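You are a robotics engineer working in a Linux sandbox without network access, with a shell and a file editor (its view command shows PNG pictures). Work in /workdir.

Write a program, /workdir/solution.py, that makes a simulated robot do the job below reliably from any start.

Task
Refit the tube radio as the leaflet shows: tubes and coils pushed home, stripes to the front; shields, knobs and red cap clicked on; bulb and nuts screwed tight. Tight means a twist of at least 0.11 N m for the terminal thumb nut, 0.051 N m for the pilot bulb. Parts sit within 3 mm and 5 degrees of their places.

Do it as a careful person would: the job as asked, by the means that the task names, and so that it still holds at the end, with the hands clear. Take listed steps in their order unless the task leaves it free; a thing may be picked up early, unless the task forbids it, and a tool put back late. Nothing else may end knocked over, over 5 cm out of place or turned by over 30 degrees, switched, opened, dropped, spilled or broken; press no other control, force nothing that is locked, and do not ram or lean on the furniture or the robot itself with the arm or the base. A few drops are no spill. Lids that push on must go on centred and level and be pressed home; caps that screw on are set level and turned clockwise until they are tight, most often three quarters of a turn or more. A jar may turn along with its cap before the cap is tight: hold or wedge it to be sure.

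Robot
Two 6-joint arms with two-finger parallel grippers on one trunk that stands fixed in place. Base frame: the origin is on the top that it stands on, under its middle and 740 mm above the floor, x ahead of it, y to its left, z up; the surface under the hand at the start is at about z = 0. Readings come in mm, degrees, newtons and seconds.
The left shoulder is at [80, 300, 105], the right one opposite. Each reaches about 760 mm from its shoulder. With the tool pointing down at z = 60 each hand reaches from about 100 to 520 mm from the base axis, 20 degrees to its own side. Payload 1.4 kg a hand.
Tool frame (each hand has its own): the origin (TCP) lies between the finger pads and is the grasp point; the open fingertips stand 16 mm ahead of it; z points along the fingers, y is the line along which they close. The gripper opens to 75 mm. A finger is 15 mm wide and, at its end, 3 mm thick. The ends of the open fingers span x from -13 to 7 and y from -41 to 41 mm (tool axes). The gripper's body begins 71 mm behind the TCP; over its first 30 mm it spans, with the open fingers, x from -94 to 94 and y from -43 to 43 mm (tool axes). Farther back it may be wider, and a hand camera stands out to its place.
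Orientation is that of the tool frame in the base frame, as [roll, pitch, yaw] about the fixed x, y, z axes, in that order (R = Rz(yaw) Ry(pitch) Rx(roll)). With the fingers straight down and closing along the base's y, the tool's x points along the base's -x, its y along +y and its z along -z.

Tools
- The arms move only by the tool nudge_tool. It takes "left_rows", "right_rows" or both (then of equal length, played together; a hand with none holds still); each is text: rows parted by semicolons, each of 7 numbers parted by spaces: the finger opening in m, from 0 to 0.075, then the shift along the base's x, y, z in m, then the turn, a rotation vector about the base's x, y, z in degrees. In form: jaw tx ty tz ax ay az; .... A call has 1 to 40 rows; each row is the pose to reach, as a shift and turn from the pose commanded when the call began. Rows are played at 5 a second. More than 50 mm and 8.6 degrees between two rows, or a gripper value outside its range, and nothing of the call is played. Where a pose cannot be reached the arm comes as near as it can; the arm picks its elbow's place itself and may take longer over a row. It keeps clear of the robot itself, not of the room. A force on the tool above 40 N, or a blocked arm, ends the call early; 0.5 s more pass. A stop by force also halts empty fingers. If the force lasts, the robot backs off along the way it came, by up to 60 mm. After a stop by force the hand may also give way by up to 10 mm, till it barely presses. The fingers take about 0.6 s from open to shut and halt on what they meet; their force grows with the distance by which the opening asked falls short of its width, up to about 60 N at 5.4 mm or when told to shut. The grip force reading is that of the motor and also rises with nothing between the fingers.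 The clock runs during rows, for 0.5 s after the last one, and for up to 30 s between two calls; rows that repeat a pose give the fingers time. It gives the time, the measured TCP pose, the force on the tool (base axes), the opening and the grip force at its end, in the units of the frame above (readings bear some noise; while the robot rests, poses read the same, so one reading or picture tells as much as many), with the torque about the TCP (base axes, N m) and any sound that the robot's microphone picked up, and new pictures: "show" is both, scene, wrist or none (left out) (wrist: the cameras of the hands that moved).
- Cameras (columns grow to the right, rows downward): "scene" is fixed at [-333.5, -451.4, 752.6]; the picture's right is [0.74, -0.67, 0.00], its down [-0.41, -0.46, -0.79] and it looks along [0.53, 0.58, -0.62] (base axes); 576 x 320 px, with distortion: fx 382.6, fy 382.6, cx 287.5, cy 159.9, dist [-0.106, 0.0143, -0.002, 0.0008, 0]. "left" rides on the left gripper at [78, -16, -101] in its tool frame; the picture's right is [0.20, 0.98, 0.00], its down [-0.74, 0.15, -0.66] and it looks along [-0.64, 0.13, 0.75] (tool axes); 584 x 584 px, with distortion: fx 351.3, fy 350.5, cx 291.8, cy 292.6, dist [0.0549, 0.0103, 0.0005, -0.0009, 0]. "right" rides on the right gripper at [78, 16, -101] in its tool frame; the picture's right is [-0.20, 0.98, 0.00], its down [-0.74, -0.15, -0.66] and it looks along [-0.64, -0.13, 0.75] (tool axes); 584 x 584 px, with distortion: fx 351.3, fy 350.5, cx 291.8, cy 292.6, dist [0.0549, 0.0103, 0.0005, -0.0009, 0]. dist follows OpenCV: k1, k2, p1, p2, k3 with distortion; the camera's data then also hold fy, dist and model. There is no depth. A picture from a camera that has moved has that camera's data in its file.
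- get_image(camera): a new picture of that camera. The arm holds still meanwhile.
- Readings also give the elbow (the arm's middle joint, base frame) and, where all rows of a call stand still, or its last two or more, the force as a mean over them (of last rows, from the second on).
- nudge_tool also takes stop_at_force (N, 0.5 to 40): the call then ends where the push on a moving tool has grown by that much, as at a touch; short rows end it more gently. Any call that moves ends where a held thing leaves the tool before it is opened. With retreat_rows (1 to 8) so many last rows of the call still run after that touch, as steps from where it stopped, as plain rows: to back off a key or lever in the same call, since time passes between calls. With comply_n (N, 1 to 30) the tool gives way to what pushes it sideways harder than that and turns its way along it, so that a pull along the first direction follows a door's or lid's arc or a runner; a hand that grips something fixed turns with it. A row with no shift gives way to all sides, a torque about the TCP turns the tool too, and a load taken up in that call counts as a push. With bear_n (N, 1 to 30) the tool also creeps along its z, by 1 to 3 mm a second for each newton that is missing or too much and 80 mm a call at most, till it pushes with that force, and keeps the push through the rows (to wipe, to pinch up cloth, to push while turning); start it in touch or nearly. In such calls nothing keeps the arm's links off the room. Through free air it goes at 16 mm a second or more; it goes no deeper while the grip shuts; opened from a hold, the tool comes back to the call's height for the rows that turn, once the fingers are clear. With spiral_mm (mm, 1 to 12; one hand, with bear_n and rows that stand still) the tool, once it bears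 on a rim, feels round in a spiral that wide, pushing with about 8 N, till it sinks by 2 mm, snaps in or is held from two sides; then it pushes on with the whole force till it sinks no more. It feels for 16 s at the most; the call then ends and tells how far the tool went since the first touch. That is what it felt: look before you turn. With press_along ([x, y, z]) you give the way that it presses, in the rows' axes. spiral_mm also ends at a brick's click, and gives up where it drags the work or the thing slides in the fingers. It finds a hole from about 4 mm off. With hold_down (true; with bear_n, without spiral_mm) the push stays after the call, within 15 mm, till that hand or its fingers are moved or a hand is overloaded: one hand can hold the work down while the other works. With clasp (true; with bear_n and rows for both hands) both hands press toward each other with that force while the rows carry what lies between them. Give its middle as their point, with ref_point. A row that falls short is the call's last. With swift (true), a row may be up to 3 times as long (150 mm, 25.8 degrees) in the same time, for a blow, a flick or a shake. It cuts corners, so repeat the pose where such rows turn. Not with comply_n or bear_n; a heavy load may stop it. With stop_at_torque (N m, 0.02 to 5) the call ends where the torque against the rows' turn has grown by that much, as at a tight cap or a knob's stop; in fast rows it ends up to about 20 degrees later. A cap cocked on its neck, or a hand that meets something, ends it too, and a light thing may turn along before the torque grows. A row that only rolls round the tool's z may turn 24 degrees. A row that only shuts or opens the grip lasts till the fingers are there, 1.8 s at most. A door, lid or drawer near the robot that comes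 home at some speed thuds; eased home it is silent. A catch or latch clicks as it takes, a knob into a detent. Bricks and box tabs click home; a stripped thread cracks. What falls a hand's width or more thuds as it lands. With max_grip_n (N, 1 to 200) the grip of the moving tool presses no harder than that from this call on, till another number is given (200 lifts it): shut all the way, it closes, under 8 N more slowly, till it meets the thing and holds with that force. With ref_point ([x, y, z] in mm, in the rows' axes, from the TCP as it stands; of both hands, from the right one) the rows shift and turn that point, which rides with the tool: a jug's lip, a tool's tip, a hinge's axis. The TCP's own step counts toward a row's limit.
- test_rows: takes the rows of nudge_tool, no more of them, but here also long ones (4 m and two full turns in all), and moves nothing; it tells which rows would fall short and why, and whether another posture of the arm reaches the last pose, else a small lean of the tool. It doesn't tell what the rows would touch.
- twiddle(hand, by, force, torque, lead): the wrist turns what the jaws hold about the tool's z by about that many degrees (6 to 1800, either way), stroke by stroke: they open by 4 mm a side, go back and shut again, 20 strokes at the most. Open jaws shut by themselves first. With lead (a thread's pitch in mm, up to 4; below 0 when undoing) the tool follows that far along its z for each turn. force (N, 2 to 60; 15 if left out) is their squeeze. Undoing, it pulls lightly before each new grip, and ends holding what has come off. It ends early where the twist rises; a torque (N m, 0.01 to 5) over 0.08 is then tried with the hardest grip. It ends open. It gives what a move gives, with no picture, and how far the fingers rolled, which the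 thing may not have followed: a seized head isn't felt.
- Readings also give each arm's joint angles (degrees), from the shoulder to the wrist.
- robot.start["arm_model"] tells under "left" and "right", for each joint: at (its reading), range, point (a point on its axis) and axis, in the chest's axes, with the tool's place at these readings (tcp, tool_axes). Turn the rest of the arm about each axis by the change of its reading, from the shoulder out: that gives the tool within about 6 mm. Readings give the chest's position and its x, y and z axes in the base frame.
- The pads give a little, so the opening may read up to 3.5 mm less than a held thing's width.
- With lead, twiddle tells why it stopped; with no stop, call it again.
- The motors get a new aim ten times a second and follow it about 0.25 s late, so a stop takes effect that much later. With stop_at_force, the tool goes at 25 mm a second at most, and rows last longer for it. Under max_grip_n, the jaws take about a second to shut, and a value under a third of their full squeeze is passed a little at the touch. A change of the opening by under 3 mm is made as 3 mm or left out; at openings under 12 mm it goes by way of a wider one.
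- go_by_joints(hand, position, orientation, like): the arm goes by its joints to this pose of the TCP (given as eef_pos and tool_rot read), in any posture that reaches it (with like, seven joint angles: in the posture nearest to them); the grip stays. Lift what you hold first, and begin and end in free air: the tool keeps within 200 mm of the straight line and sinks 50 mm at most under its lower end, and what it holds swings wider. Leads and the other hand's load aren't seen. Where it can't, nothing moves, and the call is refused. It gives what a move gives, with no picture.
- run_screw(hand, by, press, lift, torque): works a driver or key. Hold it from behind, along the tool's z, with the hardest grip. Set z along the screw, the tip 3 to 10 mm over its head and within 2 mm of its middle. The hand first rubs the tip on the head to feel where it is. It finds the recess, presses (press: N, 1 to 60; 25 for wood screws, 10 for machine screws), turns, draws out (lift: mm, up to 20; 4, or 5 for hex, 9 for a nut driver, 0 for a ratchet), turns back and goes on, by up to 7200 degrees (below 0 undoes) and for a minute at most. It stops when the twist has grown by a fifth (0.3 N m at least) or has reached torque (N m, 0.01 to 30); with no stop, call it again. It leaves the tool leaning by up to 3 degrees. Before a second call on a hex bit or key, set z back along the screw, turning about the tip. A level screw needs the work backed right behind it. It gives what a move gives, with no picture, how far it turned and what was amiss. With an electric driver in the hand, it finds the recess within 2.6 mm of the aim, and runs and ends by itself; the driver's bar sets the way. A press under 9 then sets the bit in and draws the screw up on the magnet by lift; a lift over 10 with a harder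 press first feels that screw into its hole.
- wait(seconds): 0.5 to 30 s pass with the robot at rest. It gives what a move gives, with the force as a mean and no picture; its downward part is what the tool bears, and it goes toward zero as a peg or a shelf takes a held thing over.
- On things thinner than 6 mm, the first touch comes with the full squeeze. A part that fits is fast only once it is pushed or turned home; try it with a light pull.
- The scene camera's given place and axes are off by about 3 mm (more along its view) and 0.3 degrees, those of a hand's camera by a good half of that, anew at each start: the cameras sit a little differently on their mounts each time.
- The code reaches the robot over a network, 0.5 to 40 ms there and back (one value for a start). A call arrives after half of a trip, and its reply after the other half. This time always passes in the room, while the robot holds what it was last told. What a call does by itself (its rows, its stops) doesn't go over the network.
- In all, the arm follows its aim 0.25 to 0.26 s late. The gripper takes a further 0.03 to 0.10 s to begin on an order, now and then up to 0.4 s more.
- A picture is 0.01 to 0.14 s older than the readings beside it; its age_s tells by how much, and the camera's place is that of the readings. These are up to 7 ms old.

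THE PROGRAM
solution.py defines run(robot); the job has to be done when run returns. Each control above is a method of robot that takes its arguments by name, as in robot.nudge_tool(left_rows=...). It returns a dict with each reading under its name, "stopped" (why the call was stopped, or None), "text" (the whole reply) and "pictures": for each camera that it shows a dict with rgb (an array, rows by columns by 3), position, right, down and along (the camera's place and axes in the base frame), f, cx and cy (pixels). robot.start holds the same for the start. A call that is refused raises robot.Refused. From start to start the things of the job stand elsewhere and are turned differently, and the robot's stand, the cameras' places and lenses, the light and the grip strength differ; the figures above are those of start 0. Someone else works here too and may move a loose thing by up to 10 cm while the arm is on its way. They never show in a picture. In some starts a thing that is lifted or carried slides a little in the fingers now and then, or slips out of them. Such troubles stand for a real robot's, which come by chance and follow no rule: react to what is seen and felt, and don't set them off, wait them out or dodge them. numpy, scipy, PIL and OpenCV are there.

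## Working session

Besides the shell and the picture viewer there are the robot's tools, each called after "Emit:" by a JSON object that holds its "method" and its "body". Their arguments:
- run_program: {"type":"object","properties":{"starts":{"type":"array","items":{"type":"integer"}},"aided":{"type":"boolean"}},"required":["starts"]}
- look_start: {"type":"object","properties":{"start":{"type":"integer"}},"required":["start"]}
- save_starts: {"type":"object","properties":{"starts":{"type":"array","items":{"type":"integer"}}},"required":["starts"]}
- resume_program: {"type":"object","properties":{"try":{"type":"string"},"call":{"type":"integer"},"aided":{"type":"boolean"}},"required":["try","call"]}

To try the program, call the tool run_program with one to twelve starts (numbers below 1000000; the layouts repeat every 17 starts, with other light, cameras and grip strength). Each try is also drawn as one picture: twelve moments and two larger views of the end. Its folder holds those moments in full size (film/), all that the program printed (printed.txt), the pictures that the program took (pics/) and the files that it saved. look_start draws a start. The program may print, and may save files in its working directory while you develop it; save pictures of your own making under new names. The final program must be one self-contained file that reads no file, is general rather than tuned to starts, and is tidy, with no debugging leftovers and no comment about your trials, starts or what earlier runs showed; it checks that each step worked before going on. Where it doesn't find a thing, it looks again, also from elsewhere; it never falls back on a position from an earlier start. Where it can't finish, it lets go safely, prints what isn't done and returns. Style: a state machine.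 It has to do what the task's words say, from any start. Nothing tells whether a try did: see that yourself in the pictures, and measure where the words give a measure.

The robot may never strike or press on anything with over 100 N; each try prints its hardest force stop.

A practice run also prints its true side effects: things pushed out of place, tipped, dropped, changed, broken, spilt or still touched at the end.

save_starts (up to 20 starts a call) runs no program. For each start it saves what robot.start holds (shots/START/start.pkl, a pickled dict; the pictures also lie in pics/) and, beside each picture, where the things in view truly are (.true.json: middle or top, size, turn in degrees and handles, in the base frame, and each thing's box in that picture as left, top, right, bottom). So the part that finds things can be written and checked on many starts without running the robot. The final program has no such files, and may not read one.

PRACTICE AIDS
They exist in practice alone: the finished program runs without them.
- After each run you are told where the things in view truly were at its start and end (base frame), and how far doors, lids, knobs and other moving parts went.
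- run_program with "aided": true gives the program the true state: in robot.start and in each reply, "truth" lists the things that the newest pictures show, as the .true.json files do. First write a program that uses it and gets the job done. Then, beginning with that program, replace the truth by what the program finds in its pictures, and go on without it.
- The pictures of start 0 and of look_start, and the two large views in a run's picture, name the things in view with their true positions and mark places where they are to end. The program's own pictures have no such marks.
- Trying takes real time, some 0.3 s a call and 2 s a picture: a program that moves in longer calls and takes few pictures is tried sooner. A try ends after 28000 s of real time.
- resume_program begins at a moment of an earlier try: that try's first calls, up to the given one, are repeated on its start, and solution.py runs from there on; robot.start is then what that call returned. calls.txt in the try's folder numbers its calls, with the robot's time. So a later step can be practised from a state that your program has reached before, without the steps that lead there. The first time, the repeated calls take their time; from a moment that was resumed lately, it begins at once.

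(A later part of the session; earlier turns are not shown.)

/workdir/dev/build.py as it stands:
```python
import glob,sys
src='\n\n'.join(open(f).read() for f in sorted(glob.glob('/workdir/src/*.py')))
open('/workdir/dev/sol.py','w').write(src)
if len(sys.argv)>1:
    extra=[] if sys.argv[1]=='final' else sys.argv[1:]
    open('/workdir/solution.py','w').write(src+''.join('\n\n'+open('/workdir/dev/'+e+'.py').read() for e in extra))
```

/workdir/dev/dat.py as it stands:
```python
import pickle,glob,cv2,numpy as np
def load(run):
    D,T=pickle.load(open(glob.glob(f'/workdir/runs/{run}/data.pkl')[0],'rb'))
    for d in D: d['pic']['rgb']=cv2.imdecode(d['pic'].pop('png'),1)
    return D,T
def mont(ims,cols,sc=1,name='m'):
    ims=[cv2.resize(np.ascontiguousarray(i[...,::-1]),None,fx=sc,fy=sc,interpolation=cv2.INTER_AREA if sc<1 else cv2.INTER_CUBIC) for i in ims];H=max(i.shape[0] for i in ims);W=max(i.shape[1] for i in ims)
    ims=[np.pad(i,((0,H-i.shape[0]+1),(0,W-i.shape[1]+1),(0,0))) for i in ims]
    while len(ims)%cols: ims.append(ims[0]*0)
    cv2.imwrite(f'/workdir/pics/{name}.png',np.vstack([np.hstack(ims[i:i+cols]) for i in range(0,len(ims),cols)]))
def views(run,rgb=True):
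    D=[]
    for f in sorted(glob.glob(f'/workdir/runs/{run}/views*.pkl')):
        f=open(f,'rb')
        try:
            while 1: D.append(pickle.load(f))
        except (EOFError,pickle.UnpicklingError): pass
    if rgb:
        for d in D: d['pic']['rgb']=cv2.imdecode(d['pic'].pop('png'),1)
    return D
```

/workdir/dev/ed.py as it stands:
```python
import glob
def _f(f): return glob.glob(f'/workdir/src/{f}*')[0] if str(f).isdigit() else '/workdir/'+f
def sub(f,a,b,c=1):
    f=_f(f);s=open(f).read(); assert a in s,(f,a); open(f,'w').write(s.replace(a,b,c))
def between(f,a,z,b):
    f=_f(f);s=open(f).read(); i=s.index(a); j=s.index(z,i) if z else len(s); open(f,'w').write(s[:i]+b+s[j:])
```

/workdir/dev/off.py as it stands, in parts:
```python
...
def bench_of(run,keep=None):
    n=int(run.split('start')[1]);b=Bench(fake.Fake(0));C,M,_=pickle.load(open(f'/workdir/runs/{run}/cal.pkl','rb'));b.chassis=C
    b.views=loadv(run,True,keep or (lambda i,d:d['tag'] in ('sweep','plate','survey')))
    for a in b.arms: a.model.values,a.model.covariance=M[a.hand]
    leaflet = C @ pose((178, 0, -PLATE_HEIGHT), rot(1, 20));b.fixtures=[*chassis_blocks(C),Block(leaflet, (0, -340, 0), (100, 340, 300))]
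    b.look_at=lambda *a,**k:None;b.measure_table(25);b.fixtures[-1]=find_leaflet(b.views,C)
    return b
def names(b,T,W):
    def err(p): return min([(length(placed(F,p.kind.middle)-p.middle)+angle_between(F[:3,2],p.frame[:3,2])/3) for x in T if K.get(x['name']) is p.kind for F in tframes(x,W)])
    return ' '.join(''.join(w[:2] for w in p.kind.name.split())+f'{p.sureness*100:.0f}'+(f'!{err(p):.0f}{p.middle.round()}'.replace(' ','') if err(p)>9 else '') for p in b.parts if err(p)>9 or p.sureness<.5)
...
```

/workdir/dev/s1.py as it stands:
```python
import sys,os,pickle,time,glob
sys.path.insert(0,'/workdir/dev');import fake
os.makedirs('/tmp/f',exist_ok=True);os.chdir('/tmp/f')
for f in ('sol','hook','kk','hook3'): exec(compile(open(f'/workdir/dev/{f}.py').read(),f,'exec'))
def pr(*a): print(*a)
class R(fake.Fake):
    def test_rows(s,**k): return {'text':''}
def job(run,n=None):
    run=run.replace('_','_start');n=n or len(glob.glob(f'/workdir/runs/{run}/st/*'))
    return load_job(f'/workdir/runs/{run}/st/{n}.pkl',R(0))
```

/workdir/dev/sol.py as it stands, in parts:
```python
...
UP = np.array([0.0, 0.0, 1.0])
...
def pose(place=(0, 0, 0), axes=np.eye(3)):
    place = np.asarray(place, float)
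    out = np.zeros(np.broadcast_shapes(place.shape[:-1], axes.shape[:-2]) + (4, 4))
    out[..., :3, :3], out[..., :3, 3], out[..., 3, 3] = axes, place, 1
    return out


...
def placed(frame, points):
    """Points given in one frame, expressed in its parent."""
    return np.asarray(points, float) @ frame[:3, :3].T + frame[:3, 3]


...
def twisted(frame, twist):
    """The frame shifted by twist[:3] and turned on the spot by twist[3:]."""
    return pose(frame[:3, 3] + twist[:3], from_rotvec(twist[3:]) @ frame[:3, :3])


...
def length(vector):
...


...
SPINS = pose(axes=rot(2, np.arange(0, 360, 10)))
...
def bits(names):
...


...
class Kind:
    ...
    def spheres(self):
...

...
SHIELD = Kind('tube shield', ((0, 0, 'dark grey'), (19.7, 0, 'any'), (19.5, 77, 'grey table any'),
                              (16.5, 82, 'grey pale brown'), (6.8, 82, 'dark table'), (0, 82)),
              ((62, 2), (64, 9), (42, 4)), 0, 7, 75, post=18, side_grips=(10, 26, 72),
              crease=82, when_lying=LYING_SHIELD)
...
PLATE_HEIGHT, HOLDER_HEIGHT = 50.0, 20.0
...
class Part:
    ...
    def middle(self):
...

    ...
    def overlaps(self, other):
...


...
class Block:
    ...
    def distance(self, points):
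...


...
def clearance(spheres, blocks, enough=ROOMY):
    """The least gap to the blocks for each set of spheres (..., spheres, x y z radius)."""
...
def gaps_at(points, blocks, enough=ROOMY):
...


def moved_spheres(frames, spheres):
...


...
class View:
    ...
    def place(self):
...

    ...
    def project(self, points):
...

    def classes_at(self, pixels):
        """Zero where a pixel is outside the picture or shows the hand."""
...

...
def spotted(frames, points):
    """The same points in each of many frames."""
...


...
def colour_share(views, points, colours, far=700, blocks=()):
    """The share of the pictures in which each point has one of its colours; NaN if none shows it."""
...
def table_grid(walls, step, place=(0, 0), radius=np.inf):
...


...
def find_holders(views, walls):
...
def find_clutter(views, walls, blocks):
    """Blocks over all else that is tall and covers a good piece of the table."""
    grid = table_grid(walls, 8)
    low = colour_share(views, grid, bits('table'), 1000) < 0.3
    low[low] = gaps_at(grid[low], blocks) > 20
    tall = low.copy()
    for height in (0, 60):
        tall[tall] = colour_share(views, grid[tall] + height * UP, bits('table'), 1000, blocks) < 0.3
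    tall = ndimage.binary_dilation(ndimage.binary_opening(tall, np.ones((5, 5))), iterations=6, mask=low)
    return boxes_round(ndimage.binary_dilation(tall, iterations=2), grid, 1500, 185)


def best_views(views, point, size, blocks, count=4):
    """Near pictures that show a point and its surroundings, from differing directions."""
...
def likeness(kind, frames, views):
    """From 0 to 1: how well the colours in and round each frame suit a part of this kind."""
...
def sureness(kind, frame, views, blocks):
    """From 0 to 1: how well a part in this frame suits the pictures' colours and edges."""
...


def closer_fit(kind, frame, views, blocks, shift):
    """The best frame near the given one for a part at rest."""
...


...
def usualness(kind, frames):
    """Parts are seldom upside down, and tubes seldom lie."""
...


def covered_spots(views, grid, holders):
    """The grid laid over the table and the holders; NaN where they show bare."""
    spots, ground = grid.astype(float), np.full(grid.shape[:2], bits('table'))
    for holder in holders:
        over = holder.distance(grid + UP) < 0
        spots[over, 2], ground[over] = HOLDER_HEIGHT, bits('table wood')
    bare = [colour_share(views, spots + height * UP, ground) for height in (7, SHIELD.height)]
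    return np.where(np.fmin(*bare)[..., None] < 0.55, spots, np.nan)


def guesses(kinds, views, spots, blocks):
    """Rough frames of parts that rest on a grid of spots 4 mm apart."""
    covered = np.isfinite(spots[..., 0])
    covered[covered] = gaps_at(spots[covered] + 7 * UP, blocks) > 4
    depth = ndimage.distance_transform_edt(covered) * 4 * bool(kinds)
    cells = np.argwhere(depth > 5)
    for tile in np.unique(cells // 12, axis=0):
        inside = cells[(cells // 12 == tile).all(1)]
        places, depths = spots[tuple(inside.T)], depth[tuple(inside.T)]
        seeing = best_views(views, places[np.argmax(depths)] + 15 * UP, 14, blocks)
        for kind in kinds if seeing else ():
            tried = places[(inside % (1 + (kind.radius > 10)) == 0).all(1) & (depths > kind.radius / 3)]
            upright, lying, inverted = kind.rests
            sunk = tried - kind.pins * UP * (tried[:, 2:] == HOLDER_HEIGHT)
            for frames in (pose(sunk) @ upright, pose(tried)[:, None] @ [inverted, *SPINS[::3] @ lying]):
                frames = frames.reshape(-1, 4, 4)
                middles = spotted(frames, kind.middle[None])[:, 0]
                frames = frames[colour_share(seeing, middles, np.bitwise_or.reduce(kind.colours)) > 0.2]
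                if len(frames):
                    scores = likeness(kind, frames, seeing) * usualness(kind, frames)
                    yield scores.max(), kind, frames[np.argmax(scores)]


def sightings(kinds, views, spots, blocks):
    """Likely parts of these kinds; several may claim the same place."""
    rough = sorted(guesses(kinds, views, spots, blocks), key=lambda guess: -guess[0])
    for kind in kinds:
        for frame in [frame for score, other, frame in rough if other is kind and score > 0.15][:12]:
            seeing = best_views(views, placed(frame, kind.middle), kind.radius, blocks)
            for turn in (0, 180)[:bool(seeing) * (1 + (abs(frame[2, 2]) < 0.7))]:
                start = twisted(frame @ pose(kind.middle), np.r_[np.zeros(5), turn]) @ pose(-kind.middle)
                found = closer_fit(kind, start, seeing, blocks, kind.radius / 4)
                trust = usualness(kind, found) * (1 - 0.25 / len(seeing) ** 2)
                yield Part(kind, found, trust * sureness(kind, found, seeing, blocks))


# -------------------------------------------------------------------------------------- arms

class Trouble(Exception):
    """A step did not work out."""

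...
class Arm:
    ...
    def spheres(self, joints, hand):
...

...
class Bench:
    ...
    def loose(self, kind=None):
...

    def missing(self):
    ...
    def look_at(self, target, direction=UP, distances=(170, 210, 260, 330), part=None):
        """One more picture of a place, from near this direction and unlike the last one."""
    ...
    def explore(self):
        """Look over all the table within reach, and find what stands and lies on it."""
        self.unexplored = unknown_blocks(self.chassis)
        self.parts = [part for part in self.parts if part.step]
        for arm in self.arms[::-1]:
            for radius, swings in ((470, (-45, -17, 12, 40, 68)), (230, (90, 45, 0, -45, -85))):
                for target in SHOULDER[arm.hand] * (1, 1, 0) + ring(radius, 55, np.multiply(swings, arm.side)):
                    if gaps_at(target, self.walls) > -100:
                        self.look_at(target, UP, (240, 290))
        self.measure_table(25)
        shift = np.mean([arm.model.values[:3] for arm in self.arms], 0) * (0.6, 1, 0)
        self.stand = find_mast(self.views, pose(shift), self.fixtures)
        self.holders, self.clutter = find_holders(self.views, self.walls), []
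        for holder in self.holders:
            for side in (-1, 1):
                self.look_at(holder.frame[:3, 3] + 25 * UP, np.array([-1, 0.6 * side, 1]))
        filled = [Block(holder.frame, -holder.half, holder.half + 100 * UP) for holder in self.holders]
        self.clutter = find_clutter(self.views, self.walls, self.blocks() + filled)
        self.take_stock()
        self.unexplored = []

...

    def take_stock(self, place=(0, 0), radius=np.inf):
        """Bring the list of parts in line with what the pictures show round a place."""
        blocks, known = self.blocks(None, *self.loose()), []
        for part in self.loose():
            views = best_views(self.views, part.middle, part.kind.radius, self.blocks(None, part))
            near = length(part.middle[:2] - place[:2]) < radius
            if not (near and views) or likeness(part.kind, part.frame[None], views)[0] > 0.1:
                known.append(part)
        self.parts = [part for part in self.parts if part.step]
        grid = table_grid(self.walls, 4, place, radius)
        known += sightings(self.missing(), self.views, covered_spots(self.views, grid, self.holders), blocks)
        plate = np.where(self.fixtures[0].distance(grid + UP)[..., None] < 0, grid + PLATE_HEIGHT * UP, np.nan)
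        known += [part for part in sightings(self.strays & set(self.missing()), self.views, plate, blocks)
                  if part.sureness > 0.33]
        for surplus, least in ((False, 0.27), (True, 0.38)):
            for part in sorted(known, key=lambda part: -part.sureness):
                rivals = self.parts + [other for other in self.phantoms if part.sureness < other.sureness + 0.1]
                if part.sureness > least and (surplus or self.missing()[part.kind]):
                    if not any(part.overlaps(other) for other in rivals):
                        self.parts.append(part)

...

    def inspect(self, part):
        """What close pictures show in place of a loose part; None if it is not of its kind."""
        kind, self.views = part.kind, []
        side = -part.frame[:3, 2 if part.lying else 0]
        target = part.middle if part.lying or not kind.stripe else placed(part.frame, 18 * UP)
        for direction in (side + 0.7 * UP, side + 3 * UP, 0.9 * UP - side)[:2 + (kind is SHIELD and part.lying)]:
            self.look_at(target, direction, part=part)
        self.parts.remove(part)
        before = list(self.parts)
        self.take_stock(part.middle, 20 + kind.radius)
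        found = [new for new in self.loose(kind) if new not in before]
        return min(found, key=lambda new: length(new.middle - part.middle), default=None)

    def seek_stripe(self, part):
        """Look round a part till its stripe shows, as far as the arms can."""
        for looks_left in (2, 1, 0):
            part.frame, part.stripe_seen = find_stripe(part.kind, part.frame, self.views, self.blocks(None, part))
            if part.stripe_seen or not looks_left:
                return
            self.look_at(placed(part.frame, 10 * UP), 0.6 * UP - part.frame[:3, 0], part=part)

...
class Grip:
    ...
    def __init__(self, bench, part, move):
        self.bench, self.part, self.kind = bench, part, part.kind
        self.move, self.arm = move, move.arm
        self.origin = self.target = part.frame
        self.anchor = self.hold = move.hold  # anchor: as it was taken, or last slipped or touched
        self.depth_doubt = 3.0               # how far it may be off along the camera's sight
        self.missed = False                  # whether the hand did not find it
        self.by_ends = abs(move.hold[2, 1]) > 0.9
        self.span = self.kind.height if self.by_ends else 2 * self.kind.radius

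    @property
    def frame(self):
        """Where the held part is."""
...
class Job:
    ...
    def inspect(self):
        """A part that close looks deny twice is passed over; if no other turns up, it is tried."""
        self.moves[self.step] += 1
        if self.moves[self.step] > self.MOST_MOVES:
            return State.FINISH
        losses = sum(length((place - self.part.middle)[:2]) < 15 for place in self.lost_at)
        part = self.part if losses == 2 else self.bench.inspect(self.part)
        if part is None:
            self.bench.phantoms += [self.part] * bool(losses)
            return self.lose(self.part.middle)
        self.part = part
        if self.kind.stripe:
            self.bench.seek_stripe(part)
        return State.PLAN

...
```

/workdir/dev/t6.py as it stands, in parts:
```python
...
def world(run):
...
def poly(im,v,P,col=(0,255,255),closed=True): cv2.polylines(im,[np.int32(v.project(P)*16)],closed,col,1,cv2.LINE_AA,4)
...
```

```bash
cd /workdir/dev; export OMP_NUM_THREADS=1 OPENBLAS_NUM_THREADS=1; cat >> off.py <<'E'
import re,glob
def first_n(run):
    L=open(f'/workdir/runs/{run}/log.txt').read();return int(re.findall(r"\((\d+), '",L[:L.index('stock')])[-1])
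def runs(*ps): return [os.path.basename(x) for p in ps for x in sorted(glob.glob(f"/workdir/runs/{p.replace('_','_start')}"+'_*'*('_' not in p)))]
E
cat > m4.py <<'E'
from off import *
ims=[]
for run in runs('026','028')[:18]:
    N=first_n(run);C,T,W=world(run);b=bench_of(run,lambda i,d:i<=N);b.take_stock=lambda:0;b.explore()
    cup=C[:2,3]+(325,620);P=np.array([(*cup,0),(*cup,60),(*cup,120)],float)
    V=sorted([v for v in b.views if (v.classes_at(v.project(P))>0).sum()>1],key=lambda v:length(v.eye-P[0])-100*(v.classes_at(v.project(P))>0).sum())
    print(run,C[:2,3].round(),[((c.frame-C)[:2,3].round(),c.half[:2].round()) for c in b.clutter],len(V),(b.walls[0].frame[0,3]-b.walls[0].half[0]-25-C[0,3]).round(),(b.walls[1].frame[1,3]-b.walls[1].half[1]-25-C[1,3]).round())
    for v in V[:1]:
        im=np.ascontiguousarray(v.rgb.copy())
        for c in b.clutter:
            if c.frame[1,3]>C[1,3]:
              for z in (-1,1): poly(im,v,placed(c.frame,np.array([[1,1,z],[1,-1,z],[-1,-1,z],[-1,1,z]])*c.half))
        p=v.project(P.mean(0));s=240/(330*351/length(v.eye-P.mean(0)))*.8;im=cv2.warpAffine(im,np.array([[-s,0,120+s*p[0]],[0,-s,120+s*p[1]]]),(240,240));cv2.putText(im,run[-2:]+' '+str(v.number),(2,12),0,.45,(255,255,0));ims.append(im)
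mont(ims,6,name='m1')
E
python m4.py
```

```text
026_start55 [324. -56.] [(array([ 324., -584.]), array([84., 80.])), (array([316., 604.]), array([55., 55.]))] 9 406.0 686.0
026_start60 [300. 280.] [(array([ 328., -572.]), array([68., 86.])), (array([342., 624.]), array([80., 49.]))] 6 410.0 690.0
026_start61 [324. 112.] [(array([ 332., -580.]), array([73., 92.])), (array([336., 622.]), array([80., 52.]))] 2 406.0 688.0
026_start62 [ 324. -248.] [(array([ 324., -592.]), array([84., 80.]))] 3 406.0 688.0
026_start63 [336. 220.] [(array([ 333., -574.]), array([64., 94.])), (array([338., 620.]), array([78., 52.]))] 5 404.0 690.0
026_start64 [324. -44.] [(array([ 328., -586.]), array([84., 76.]))] 6 406.0 684.0
026_start65 [276.  88.] [(array([ 320., -584.]), array([80., 76.])), (array([334., 618.]), array([75., 55.]))] 3 404.0 682.0
026_start66 [312. 196.] [(array([ 331., -575.]), array([67., 90.])), (array([320., 614.]), array([63., 58.]))] 6 408.0 684.0
026_start67 [312. 256.] [(array([ 320., -586.]), array([84., 80.])), (array([330., 616.]), array([72., 52.]))] 6 408.0 694.0
026_start70 [312. 136.] [(array([ 333., -574.]), array([71., 93.])), (array([328., 614.]), array([69., 52.]))] 5 408.0 694.0
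028_start68 [312. 256.] [(array([ 320., -586.]), array([84., 80.])), (array([336., 626.]), array([83., 49.]))] 8 408.0 684.0
028_start69 [276.  76.] [(array([ 332., -579.]), array([68., 98.])), (array([336., 622.]), array([83., 55.]))] 2 404.0 684.0
028_start71 [336. -44.] [(array([ 320., -586.]), array([84., 80.]))] 7 404.0 684.0
028_start73 [324. 256.] [(array([ 329., -566.]), array([61., 84.])), (array([330., 620.]), array([78., 58.]))] 3 406.0 684.0
028_start74 [ 336. -212.] [(array([318., 602.]), array([55., 52.])), (array([ 332., -588.]), array([84., 68.]))] 5 404.0 682.0
028_start75 [336. -32.] [(array([ 320., -584.]), array([88., 80.]))] 5 404.0 682.0
028_start76 [336. 172.] [(array([ 334., -569.]), array([70., 90.])), (array([336., 622.]), array([83., 55.]))] 4 404.0 688.0
028_start82 [288. 100.] [(array([ 331., -582.]), array([80., 91.])), (array([340., 622.]), array([86., 52.]))] 2 412.0 680.0
```

View /workdir/pics/m1.png

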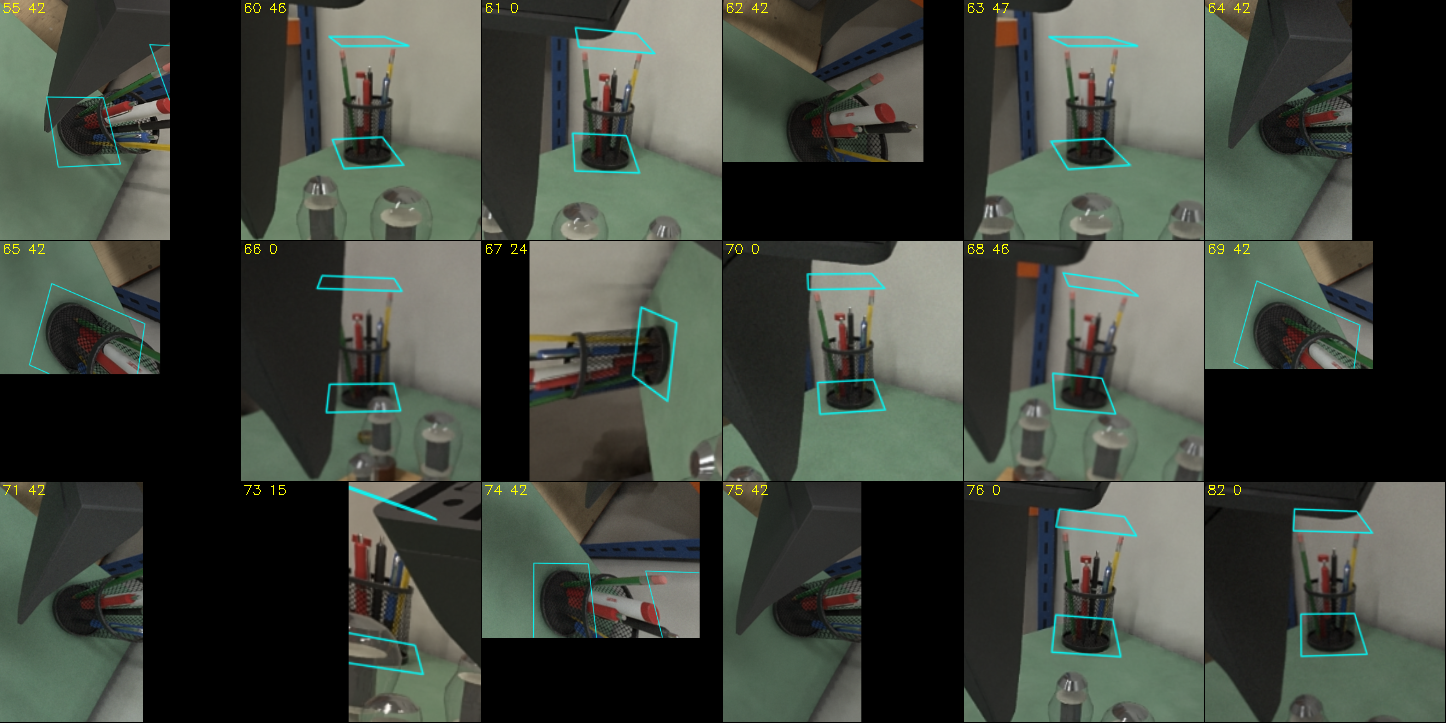

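```bash
cd /workdir/dev; export OMP_NUM_THREADS=1 OPENBLAS_NUM_THREADS=1; cp -r ../src src_028; cat > e1.py <<'E'
from ed import *
sub(44,"tall[tall] = colour_share(views, grid[tall] + height * UP, bits('table'), 1000, blocks) < 0.3","tall[tall] = ~(colour_share(views, grid[tall] + height * UP, bits('table'), 1000, blocks) > 0.4)")
sub(44,"iterations=2), grid, 1500, 185)","iterations=3), grid, 1500, 195)")
between(44,"def covered_spots","def guesses",'''def covered_spots(views, grid, holders, height):
    """The grid laid over the table and the holders; NaN where nothing shows this high over them."""
    spots, ground = grid.astype(float), np.full(grid.shape[:2], bits('table'))
    for holder in holders:
        over = holder.distance(grid + UP) < 0
        spots[over, 2], ground[over] = HOLDER_HEIGHT, bits('table wood')
    return np.where(colour_share(views, spots + height * UP, ground)[..., None] < 0.55, spots, np.nan)


''')
between(44,"def guesses",None,'''def guesses(kinds, views, spots, blocks):
    """Rough frames of parts that rest on a grid of spots 4 mm apart."""
    covered = np.isfinite(spots[..., 0])
    covered[covered] = gaps_at(spots[covered] + 7 * UP, blocks) > 4
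    depth = ndimage.distance_transform_edt(covered) * 4 * bool(kinds)
    cells = np.argwhere(depth > 5)
    for tile in np.unique(cells // 12, axis=0):
        inside = cells[(cells // 12 == tile).all(1)]
        places, depths = spots[tuple(inside.T)], depth[tuple(inside.T)]
        seeing = best_views(views, places[np.argmax(depths)] + 15 * UP, 14, blocks)
        for kind in kinds if seeing else ():
            tried = places[(inside % (1 + (kind.radius > 10)) == 0).all(1) & (depths > kind.radius / 3)]
            upright, lying, inverted = kind.rests
            sunk = tried - kind.pins * UP * (tried[:, 2:] == HOLDER_HEIGHT)
            for frames in (pose(sunk) @ upright, pose(tried)[:, None] @ [inverted, *SPINS[::3] @ lying]):
                frames = frames.reshape(-1, 4, 4)
                middles = spotted(frames, kind.middle[None])[:, 0]
                frames = frames[colour_share(seeing, middles, np.bitwise_or.reduce(kind.colours)) > 0.2]
                frames = frames[has_room(kind, frames, blocks)]
                if len(frames):
                    scores = likeness(kind, frames, seeing) * usualness(kind, frames)
                    yield Part(kind, frames[np.argmax(scores)], scores.max())


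def refined(part, views, blocks):
    """A part fitted anew to the pictures; a lying one is tried both ways round."""
    kind, seeing = part.kind, best_views(views, part.middle, part.kind.radius, blocks)
    for turn in (0, 180)[:bool(seeing) * (1 + part.lying)]:
        start = twisted(part.frame @ pose(kind.middle), np.r_[np.zeros(5), turn]) @ pose(-kind.middle)
        found = closer_fit(kind, start, seeing, blocks, kind.radius / 4)
        trust = has_room(kind, found, blocks) * usualness(kind, found) * (1 - 0.25 / len(seeing) ** 2)
        yield Part(kind, found, trust * sureness(kind, found, seeing, blocks))


def sightings(kinds, views, spots, blocks):
    """Likely parts of these kinds; several may claim the same place."""
    rough = sorted(guesses(kinds, views, spots, blocks), key=lambda guess: -guess.sureness)
    for kind in kinds:
        for guess in [guess for guess in rough if guess.kind is kind and guess.sureness > 0.15][:30]:
            yield from refined(guess, views, blocks)
''')
sub(44,"def covered_spots",'''def has_room(kind, frames, blocks):
    return clearance(moved_spheres(frames, kind.spheres()[bool(kind.pins):] * (1, 1, 1, 0.5)), blocks) > 0


def covered_spots''')
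between(65,"    def take_stock","        plate = np.where",'''    def take_stock(self, place=(0, 0), radius=np.inf, hunches=()):
        """Bring the list of parts in line with what the pictures show round a place."""
        blocks, known = self.blocks(None, *self.loose()), list(hunches)
        for part in self.loose():
            views = best_views(self.views, part.middle, part.kind.radius, self.blocks(None, part))
            near = length(part.middle[:2] - place[:2]) < radius
            if not (near and views) or likeness(part.kind, part.frame[None], views)[0] > 0.1:
                known.append(part)
        self.parts = [part for part in self.parts if part.step]
        grid = table_grid(self.walls, 4, place, radius)
        for kinds, height in ((self.missing(), 7), (self.missing().keys() & {SHIELD}, SHIELD.height)):
            known += sightings(kinds, self.views, covered_spots(self.views, grid, self.holders, height), blocks)
''')
between(65,"    def inspect","    def seek_stripe",'''    def inspect(self, part, trusted):
        """What close pictures show in place of a loose part; None if it is not of its kind."""
        kind, self.views = part.kind, []
        side = -part.frame[:3, 2 if part.lying else 0]
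        target = part.middle if part.lying or not kind.stripe else placed(part.frame, 18 * UP)
        for direction in (side + 0.7 * UP, side + 3 * UP, 0.9 * UP - side)[:2 + (kind is SHIELD and part.lying)]:
            self.look_at(target, direction, part=part)
        self.parts.remove(part)
        before, hunches = list(self.parts), list(refined(part, self.views, self.blocks()))
        self.take_stock(part.middle, 20 + kind.radius, hunches)
        if trusted and not any(part.overlaps(other) for other in self.parts):
            self.parts.append(max(hunches, key=lambda hunch: hunch.sureness, default=part))
        found = [new for new in self.loose(kind) if new not in before]
        return min(found, key=lambda new: length(new.middle - part.middle), default=None)

''')
sub(90,"part = self.part if losses == 2 else self.bench.inspect(self.part)","part = self.bench.inspect(self.part, trusted=losses == 2)")
sub(80,'''        self.span = self.kind.height if self.by_ends else 2 * self.kind.radius
''','''        self.span = self.kind.height if self.by_ends else 2 * self.kind.radius
        self.arm.heard = ''
''')
E
python e1.py; python build.py; cat > c2.py <<'E'
from off import *
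for run in runs(*sys.argv[1:]):
    N=first_n(run);C,T,W=world(run);b=bench_of(run,lambda i,d:i<=N);t=time.time();b.explore()
    print(run,round(time.time()-t),[((c.frame-C)[:2,3].round().tolist(),c.half[:2].round().tolist()) for c in b.clutter if c.frame[1,3]>C[1,3]-500],[k.name for k in b.missing()],names(b,T,W),flush=True)
E
python c2.py 026 > /tmp/a & python c2.py 028 > /tmp/b; wait; cat /tmp/a /tmp/b
```

```text
026_start55 32 [([316.0, 604.0], [61.0, 61.0])] [] thnu37
026_start60 35 [([332.0, 326.0], [88.0, 72.0]), ([342.0, 624.0], [86.0, 55.0])] [] tush53!906[380.903.20.] potu48 tush47 tush46
026_start61 36 [([336.0, 622.0], [86.0, 58.0])] [] smkn32
026_start62 29 [([356.0, -56.0], [212.0, 48.0])] [] tush43!60[481.-683.20.] tush38!61[154.-521.20.]
026_start63 34 [([338.0, 620.0], [83.0, 58.0])] ['tube shield'] tush43
026_start64 32 [] [] tush49 sltu40!527[692.563.44.]
026_start65 32 [([334.0, 618.0], [80.0, 61.0]), ([360.0, 36.0], [116.0, 36.0])] [] tush43 tush33!68[383.-404.20.]
026_start66 31 [([330.0, 624.0], [83.0, 63.0]), ([352.0, -2.0], [244.0, 48.0])] [] tush49 tush48 potu46
026_start67 31 [([330.0, 616.0], [78.0, 58.0])] ['thumb nut'] tush49 lakn47!963[687.562.18.]
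026_start70 33 [([330.0, 616.0], [78.0, 58.0])] [] thnu47
028_start68 33 [([334.0, 624.0], [86.0, 55.0])] [] tush49
028_start69 34 [([324.0, 610.0], [72.0, 72.0])] [] tush38
028_start71 34 [([360.0, -46.0], [248.0, 40.0])] [] potu50 lakn40!1101[693.550.18.]
028_start73 36 [([328.0, 610.0], [72.0, 76.0])] [] tush47!746[387.920.20.]
028_start74 29 [([318.0, 602.0], [61.0, 58.0])] ['tube shield'] tush46 pibu32
028_start75 32 [] [] tush48 tush39!62[152.-117.20.] lakn39!1102[699.567.18.]
028_start76 33 [([336.0, 622.0], [89.0, 61.0])] [] tush50
028_start82 30 [([338.0, 620.0], [89.0, 58.0]), ([368.0, -14.0], [172.0, 40.0])] [] potu47 tush38 tush31
028_start84 32 [([334.0, 624.0], [86.0, 55.0])] [] 
028_start87 31 [([338.0, 620.0], [86.0, 61.0])] [] thnu50
```

```bash
cd /workdir/dev; export OMP_NUM_THREADS=1 OPENBLAS_NUM_THREADS=1; cat > m5.py <<'E'
from off import *
ims=[]
for run in runs('026_62','026_64','028_71','028_75','028_74','026_60'):
    N=first_n(run);C,T,W=world(run);b=bench_of(run,lambda i,d:i<=N);b.take_stock=lambda:0;b.explore();cl=b.clutter;b.clutter=[]
    g=table_grid(b.walls,8);B=b.blocks();o=[]
    for s in (colour_share(b.views,g,bits('table'),1000),colour_share(b.views,g,bits('table'),1000,B),colour_share(b.views,g+60*UP,bits('table'),1000,B)):
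        im=np.uint8(np.nan_to_num(s)[...,None]*(255,255,255));im[np.isnan(s)]=(0,0,255);im[s<.3]=(255,0,0);im[gaps_at(g,B)<=20]//=2;o.append(cv2.resize(im[::-1,::-1],None,fx=2.7,fy=2.7,interpolation=0)[:150])
    ims+=o
mont(ims,3,name='m1')
E
python m5.py
```

```text
(no output)
```

View /workdir/pics/m1.png

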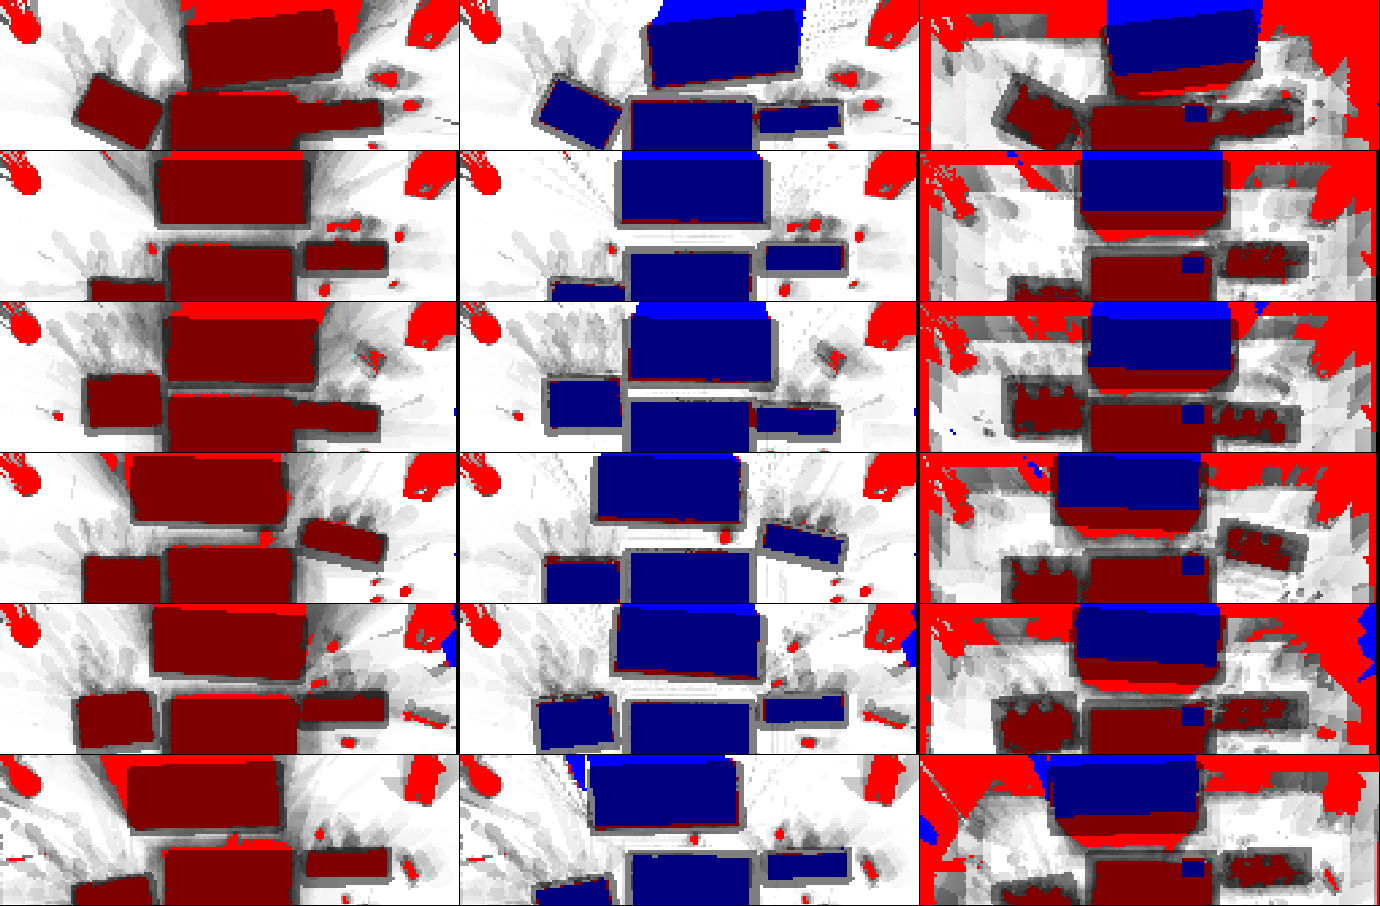

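```bash
cd /workdir/dev; export OMP_NUM_THREADS=1 OPENBLAS_NUM_THREADS=1; cat > e1.py <<'E'
from ed import *
between(44,"    for height in (0, 60):","    tall = ndimage",'''    for height, most in ((0, 0.3), (60, 0.7)):
        tall[tall] = colour_share(views, grid[tall] + height * UP, bits('table'), 1000, blocks) < most
''')
sub(44,"np.ones((5, 5))), iterations=6","np.hypot(*np.ogrid[-3:4, -3:4]) < 3.3), iterations=6")
sub(44,"    tall = ndimage.binary_dilation(ndimage.binary_opening(tall, np.hypot(*np.ogrid[-3:4, -3:4]) < 3.3), iterations=6, mask=low)","    broad = ndimage.binary_opening(tall, np.hypot(*np.ogrid[-3:4, -3:4]) < 3.3)\n    tall = ndimage.binary_dilation(broad, iterations=6, mask=low)")
sub(65,"self.holders, self.clutter = find_holders(self.views, self.walls), []","self.holders = find_holders(self.views, self.walls)")
sub(65,"self.clutter = find_clutter(","self.clutter += find_clutter(")
E
python e1.py; python build.py; cat > c3.py <<'E'
from off import *
for run in runs(*sys.argv[1:]):
    N=first_n(run);C,T,W=world(run);b=bench_of(run,lambda i,d:i<=N);b.take_stock=lambda:0;b.explore()
    print(run[-2:],[((c.frame-C)[:2,3].round().tolist(),c.half[:2].round().tolist()) for c in b.clutter],flush=True)
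E
python c3.py 026 > /tmp/a & python c3.py 028 > /tmp/b; wait; cat /tmp/a /tmp/b | sed 's/\.0//g'; sed -n '/^DONE 7/,$p' ../runs/028_start82/log.txt | grep -v -E "look|meas|line|push|plate|refit" | cut -c1-170 | tail -50
```

```text
55 [([320, -580], [88, 84]), ([330, 622], [83, 63])]
60 [([326, -571], [76, 90]), ([340, 622], [83, 55])]
61 [([316, -582], [84, 88]), ([332, 618], [80, 58])]
62 [([320, -588], [88, 84])]
63 [([332, -574], [72, 98]), ([338, 620], [83, 58])]
64 [([320, -582], [88, 84]), ([330, 608], [75, 61])]
65 [([316, -584], [88, 80])]
66 [([329, -574], [75, 95]), ([316, 610], [63, 63])]
67 [([316, -582], [88, 84]), ([328, 614], [75, 58])]
70 [([316, -582], [88, 84]), ([330, 616], [78, 58])]
68 [([316, -582], [88, 84]), ([332, 622], [83, 55])]
69 [([332, -578], [74, 97]), ([322, 608], [69, 61])]
71 [([316, -582], [88, 84]), ([324, 610], [69, 58])]
73 [([320, -566], [72, 84]), ([326, 616], [78, 63])]
74 [([322, 602], [63, 61]), ([332, -588], [84, 68])]
75 [([316, -580], [92, 84]), ([332, 608], [75, 63])]
76 [([331, -568], [77, 95]), ([332, 618], [83, 61])]
82 [([327, -579], [85, 95]), ([336, 618], [86, 58])]
84 [([316, -582], [88, 84]), ([334, 624], [86, 55])]
87 [([325, -575], [75, 90]), ([338, 620], [86, 61])]
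TROUBLE plan blue coil Trouble('no hand gets at the blue coil')
 RECOVER  1554.7 real 1717 cpu 102
 CHOOSE s33 1554.7 real 1717 cpu 102
 INSPECT  1554.7 real 1717 cpu 102
  stock +blucoi55 -blucoi54 missing []
  insp 188 0.54 (0.55, '[0.2 -0.3 0.]', 'T[0.6 0.6 0.4] y85/91 t89/88')
  stripe 188 True T[0.6 0.6 0.4] y85/2 t89/88
 PLAN s34 1564.0 real 1725 cpu 104
TROUBLE plan blue coil Trouble('no hand gets at the blue coil')
 RECOVER  1564.0 real 1726 cpu 105
 CHOOSE s35 1564.0 real 1727 cpu 105
 INSPECT  1564.0 real 1727 cpu 105
  stock +blucoi54 -blucoi55 missing []
  insp 190 0.55 (0.54, '[-0.1 0.2 0.]', 'T[0.7 0.4 0.4] y85/92 t89/88')
  stripe 190 True T[0.7 0.4 0.4] y85/2 t89/88
 PLAN s36 1572.8 real 1735 cpu 106
TROUBLE plan blue coil Trouble('no hand gets at the blue coil')
 RECOVER  1572.8 real 1737 cpu 108
 CHOOSE s37 1572.8 real 1737 cpu 108
 INSPECT  1572.8 real 1737 cpu 108
  stock +blucoi54 -blucoi54 missing []
  insp 192 0.54 (0.54, '[-0.2 0. 0.]', 'T[0.9 0.4 0.4] y85/92 t89/88')
  stripe 192 True T[0.9 0.4 0.4] y85/2 t89/88
 PLAN s38 1581.7 real 1744 cpu 109
TROUBLE plan blue coil Trouble('no hand gets at the blue coil')
 RECOVER  1581.7 real 1746 cpu 110
 CHOOSE s39 1581.7 real 1746 cpu 110
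 INSPECT  1581.7 real 1746 cpu 110
  stock +blucoi41![353. -99. 17.] -blucoi54 missing []
  insp 194 0.54 (0.41, '[-14.6 -1. 0.]', 'T[15.5 1.4 0.4] y85/-84 t89/88')
  stripe 194 True T[15.5 1.4 0.4] y85/-166 t89/88
 PLAN s40 1590.5 real 1753 cpu 112
TROUBLE plan blue coil Trouble('no hand gets at the blue coil')
 RECOVER  1590.5 real 1755 cpu 113
 CHOOSE s41 1590.5 real 1755 cpu 113
 INSPECT  1590.5 real 1755 cpu 113
  stock +blucoi35 -blucoi41![353. -99. 17.] missing []
  insp 196 0.41 (0.35, '[11.5 -2.2 0.]', 'T[4.1 3.6 0.4] y85/88 t89/88')
  stripe 197 True T[4.1 3.6 0.4] y85/-1 t89/88
 PLAN s42 1604.2 real 1766 cpu 115
TROUBLE plan blue coil Trouble('no hand gets at the blue coil')
 RECOVER  1604.2 real 1767 cpu 116
 CHOOSE s43 1604.2 real 1767 cpu 116
 INSPECT  1604.2 real 1767 cpu 116
  stock +blucoi33![353. -102. 17.] -blucoi35 missing []
  insp 199 0.35 (0.33, '[-11.8 -0.5 0.]', 'T[15.9 4.1 0.4] y85/-93 t89/88')
  stripe 199 True T[15.9 4.1 0.4] y85/-172 t89/88
 PLAN s44 1614.3 real 1776 cpu 118
TROUBLE plan blue coil Trouble('no hand gets at the blue coil')
 FINISH  1614.3 real 1778 cpu 119
```

```bash
cd /workdir/dev; export OMP_NUM_THREADS=1 OPENBLAS_NUM_THREADS=1; python tight.py 028_82 028_84; sed -n '/^stand/,$p' ../runs/028_start84/log.txt | grep -v -E "look|meas|line|push|plate|stroke" | cut -c1-170 | awk '/objection/{n++; next} {if(n) print "   (" n " objections)"; n=0; print}' | head -70
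```

```text
stand [-0.7 -0.2] clutter [('[632. -330.]', '[84. 80.]'), ('[648. 882.]', '[83.2 49.3]')] leaflet [76. 213. 150.] holders ['[67.6 108.2]', '[36.8 117.4]']
 CHOOSE s1 246.8 real 412 cpu 51
 INSPECT  246.8 real 412 cpu 51
  stock +thunut81 -thunut85 missing []
  insp 52 0.85 (0.81, '[0.3 0.6 0.]', 'T[-0.5 -0.9 0.] y-99/-90 t0/0')
 PLAN s2 268.8 real 434 cpu 54
MOVE thumb nut 269 cost 0.2 left pitch 0 [476.5 295.9 7.] -> [242. 408. 56.] True wider 0 cpu 0.1
 PICK  268.8 real 435 cpu 54
  refit 53 [0. -0. -0.1 0. 0. 0.] 0.72 False T[-0.5 -0.9 0.1] y-99/-90 t0/0
  refit 54 [0.1 -1.5 0. 0. 0. 0.] 0.61 False T[-0.6 0.6 0.] y-99/-90 t0/0
  close [-0.9 -0. -0.1 -0. 0.1 -0.] 20.3 trim [-1.1 0.8 -2.]
 INSERT  292.7 real 450 cpu 55
 FASTEN  308.2 real 466 cpu 56
 CHECK  534.7 real 700 cpu 57
  gauge 70 0.2 T[0. 0. 0.] y31/-90 t0/0
DONE 1 thumb nut 535 True T[0. 0. 0.] y31/-90 t0/0
 CHOOSE s3 535.4 real 701 cpu 57
 INSPECT  535.4 real 701 cpu 57
  stock +thunut75 -thunut80 missing []
  insp 72 0.80 (0.75, '[-1.4 -0.4 0.]', 'T[0.7 -0.4 0.] y120/-90 t0/0')
 PLAN s4 544.3 real 708 cpu 58
MOVE thumb nut 544 cost 22.8 left pitch -12 [96.3 399.4 7.] -> [120. 620. 0.] False wider 0 cpu 0.5
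 PICK  544.3 real 712 cpu 59
  refit 73 [0.1 0.2 0.1 0. 0. 0.] 0.71 False T[0.6 -0.6 -0.1] y120/-90 t0/0
TROUBLE pick thumb nut Trouble('the fingers do not get round the thumb nut')
 RECOVER  554.5 real 717 cpu 59
 CHOOSE s5 555.5 real 718 cpu 59
 INSPECT  555.5 real 718 cpu 59
  refused left [35.3 -15. 48.2 -19.6 7.3 -36.4] [15.2 -8. 39.2 -7.2 13.7 -34.2]
  refused left [35.3 -15. 48.2 -19.6 7.3 -36.4] [15.2 -15. 39.2 -7.2 13.7 -34.2]
  refused left [24.7 -21.6 40.9 -14.8 14.5 -38.6] [15.2 -8. 39.2 -7.2 13.7 -34.2]
  refused left [35.3 -22. 48.2 -19.6 7.3 -36.4] [15.2 -8. 39.2 -7.2 13.7 -34.2]
  refused left [35.3 -15. 38.2 -19.6 7.3 -36.4] [15.2 -8. 39.2 -7.2 13.7 -34.2]
  refused left [35.3 -15. 48.2 -19.6 7.3 -36.4] [28.8 -17.5 35.2 -6.5 19.3 -38.7]
  refused left [35.3 -15. 48.2 -19.6 7.3 -36.4] [60. -20. -4. -8. 0. 0.]
  refused left [35.3 -15. 48.2 -19.6 7.3 -36.4] [60. -20. -4. -8. 0. 0.]
  refused left [35.3 -15. 38.2 -19.6 7.3 -36.4] [60. -20. -4. -8. 0. 0.]
  refused left [35.3 -20. 28.2 -19.6 7.3 -36.4] [60. -20. -4. -8. 0. 0.]
  refused left [54.7 -35.3 20.1 -9. 1. -22.3] [60. -20. -4. -8. 0. 0.]
  refused left [38.5 -32. 12.8 -21.8 -2.4 -20.2] [60. -20. -4. -8. 0. 0.]
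  refused left [35.3 -15. 48.2 -19.6 7.3 -36.4] [60. -20. -4. -8. 0. 0.]
  refused left [35.3 -15. 48.2 -19.6 7.3 -36.4] [60. -20. -4. -8. 0. 0.]
  refused left [35.3 -15. 38.2 -19.6 7.3 -36.4] [60. -20. -4. -8. 0. 0.]
  refused left [35.3 -20. 28.2 -19.6 7.3 -36.4] [60. -20. -4. -8. 0. 0.]
  refused left [54.7 -35.3 20.1 -9. 1. -22.3] [60. -20. -4. -8. 0. 0.]
  refused left [38.5 -32. 12.8 -21.8 -2.4 -20.2] [60. -20. -4. -8. 0. 0.]
  refused left [35.3 -15. 48.2 -19.6 7.3 -36.4] [15.2 -8. 39.2 -7.2 13.7 -34.2]
  refused left [35.3 -15. 48.2 -19.6 7.3 -36.4] [15.2 -15. 39.2 -7.2 13.7 -34.2]
  refused left [24.7 -21.6 40.9 -14.8 14.5 -38.6] [15.2 -8. 39.2 -7.2 13.7 -34.2]
  refused left [35.3 -22. 48.2 -19.6 7.3 -36.4] [15.2 -8. 39.2 -7.2 13.7 -34.2]
  refused left [35.3 -15. 38.2 -19.6 7.3 -36.4] [15.2 -8. 39.2 -7.2 13.7 -34.2]
  refused left [35.3 -15. 48.2 -19.6 7.3 -36.4] [28.8 -17.5 35.2 -6.5 19.3 -38.7]
  refused left [35.3 -15. 48.2 -19.6 7.3 -36.4] [60. -20. -4. -8. 0. 0.]
  refused left [35.3 -15. 48.2 -19.6 7.3 -36.4] [60. -20. -4. -8. 0. 0.]
  refused left [35.3 -15. 38.2 -19.6 7.3 -36.4] [60. -20. -4. -8. 0. 0.]
  refused left [35.3 -20. 28.2 -19.6 7.3 -36.4] [60. -20. -4. -8. 0. 0.]
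  refused left [54.7 -35.3 20.1 -9. 1. -22.3] [60. -20. -4. -8. 0. 0.]
  refused left [38.5 -32. 12.8 -21.8 -2.4 -20.2] [60. -20. -4. -8. 0. 0.]
  refused left [35.3 -15. 48.2 -19.6 7.3 -36.4] [60. -20. -4. -8. 0. 0.]
  refused left [35.3 -15. 48.2 -19.6 7.3 -36.4] [60. -20. -4. -8. 0. 0.]
  refused left [35.3 -15. 38.2 -19.6 7.3 -36.4] [60. -20. -4. -8. 0. 0.]
  refused left [35.3 -20. 28.2 -19.6 7.3 -36.4] [60. -20. -4. -8. 0. 0.]
  refused left [54.7 -35.3 20.1 -9. 1. -22.3] [60. -20. -4. -8. 0. 0.]
  refused left [38.5 -32. 12.8 -21.8 -2.4 -20.2] [60. -20. -4. -8. 0. 0.]
  stock -thunut75 missing ['thumb nut']
  insp 73 0.75 None
  refused left [35.3 -15. 48.2 -19.6 7.3 -36.4] [60. -20. -4. -8. 0. 0.]
  refused left [35.3 -15. 48.2 -19.6 7.3 -36.4] [60. -20. -4. -8. 0. 0.]
  refused left [35.3 -15. 38.2 -19.6 7.3 -36.4] [60. -20. -4. -8. 0. 0.]
  refused left [35.3 -20. 28.2 -19.6 7.3 -36.4] [60. -20. -4. -8. 0. 0.]Traceback (most recent call last):
  File "/workdir/dev/tight.py", line 18, in <module>
    c=access_costs(a,p.frame@holds(k),k.extent(p.frame)[1],k.opening-2*sl,b.blocks(a,p),sl)
                     ~~~~~~~^~~~~~~~~
ValueError: setting an array element with a sequence. The requested array has an inhomogeneous shape after 1 dimensions. The detected shape was (2,) + inhomogeneous part.
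```

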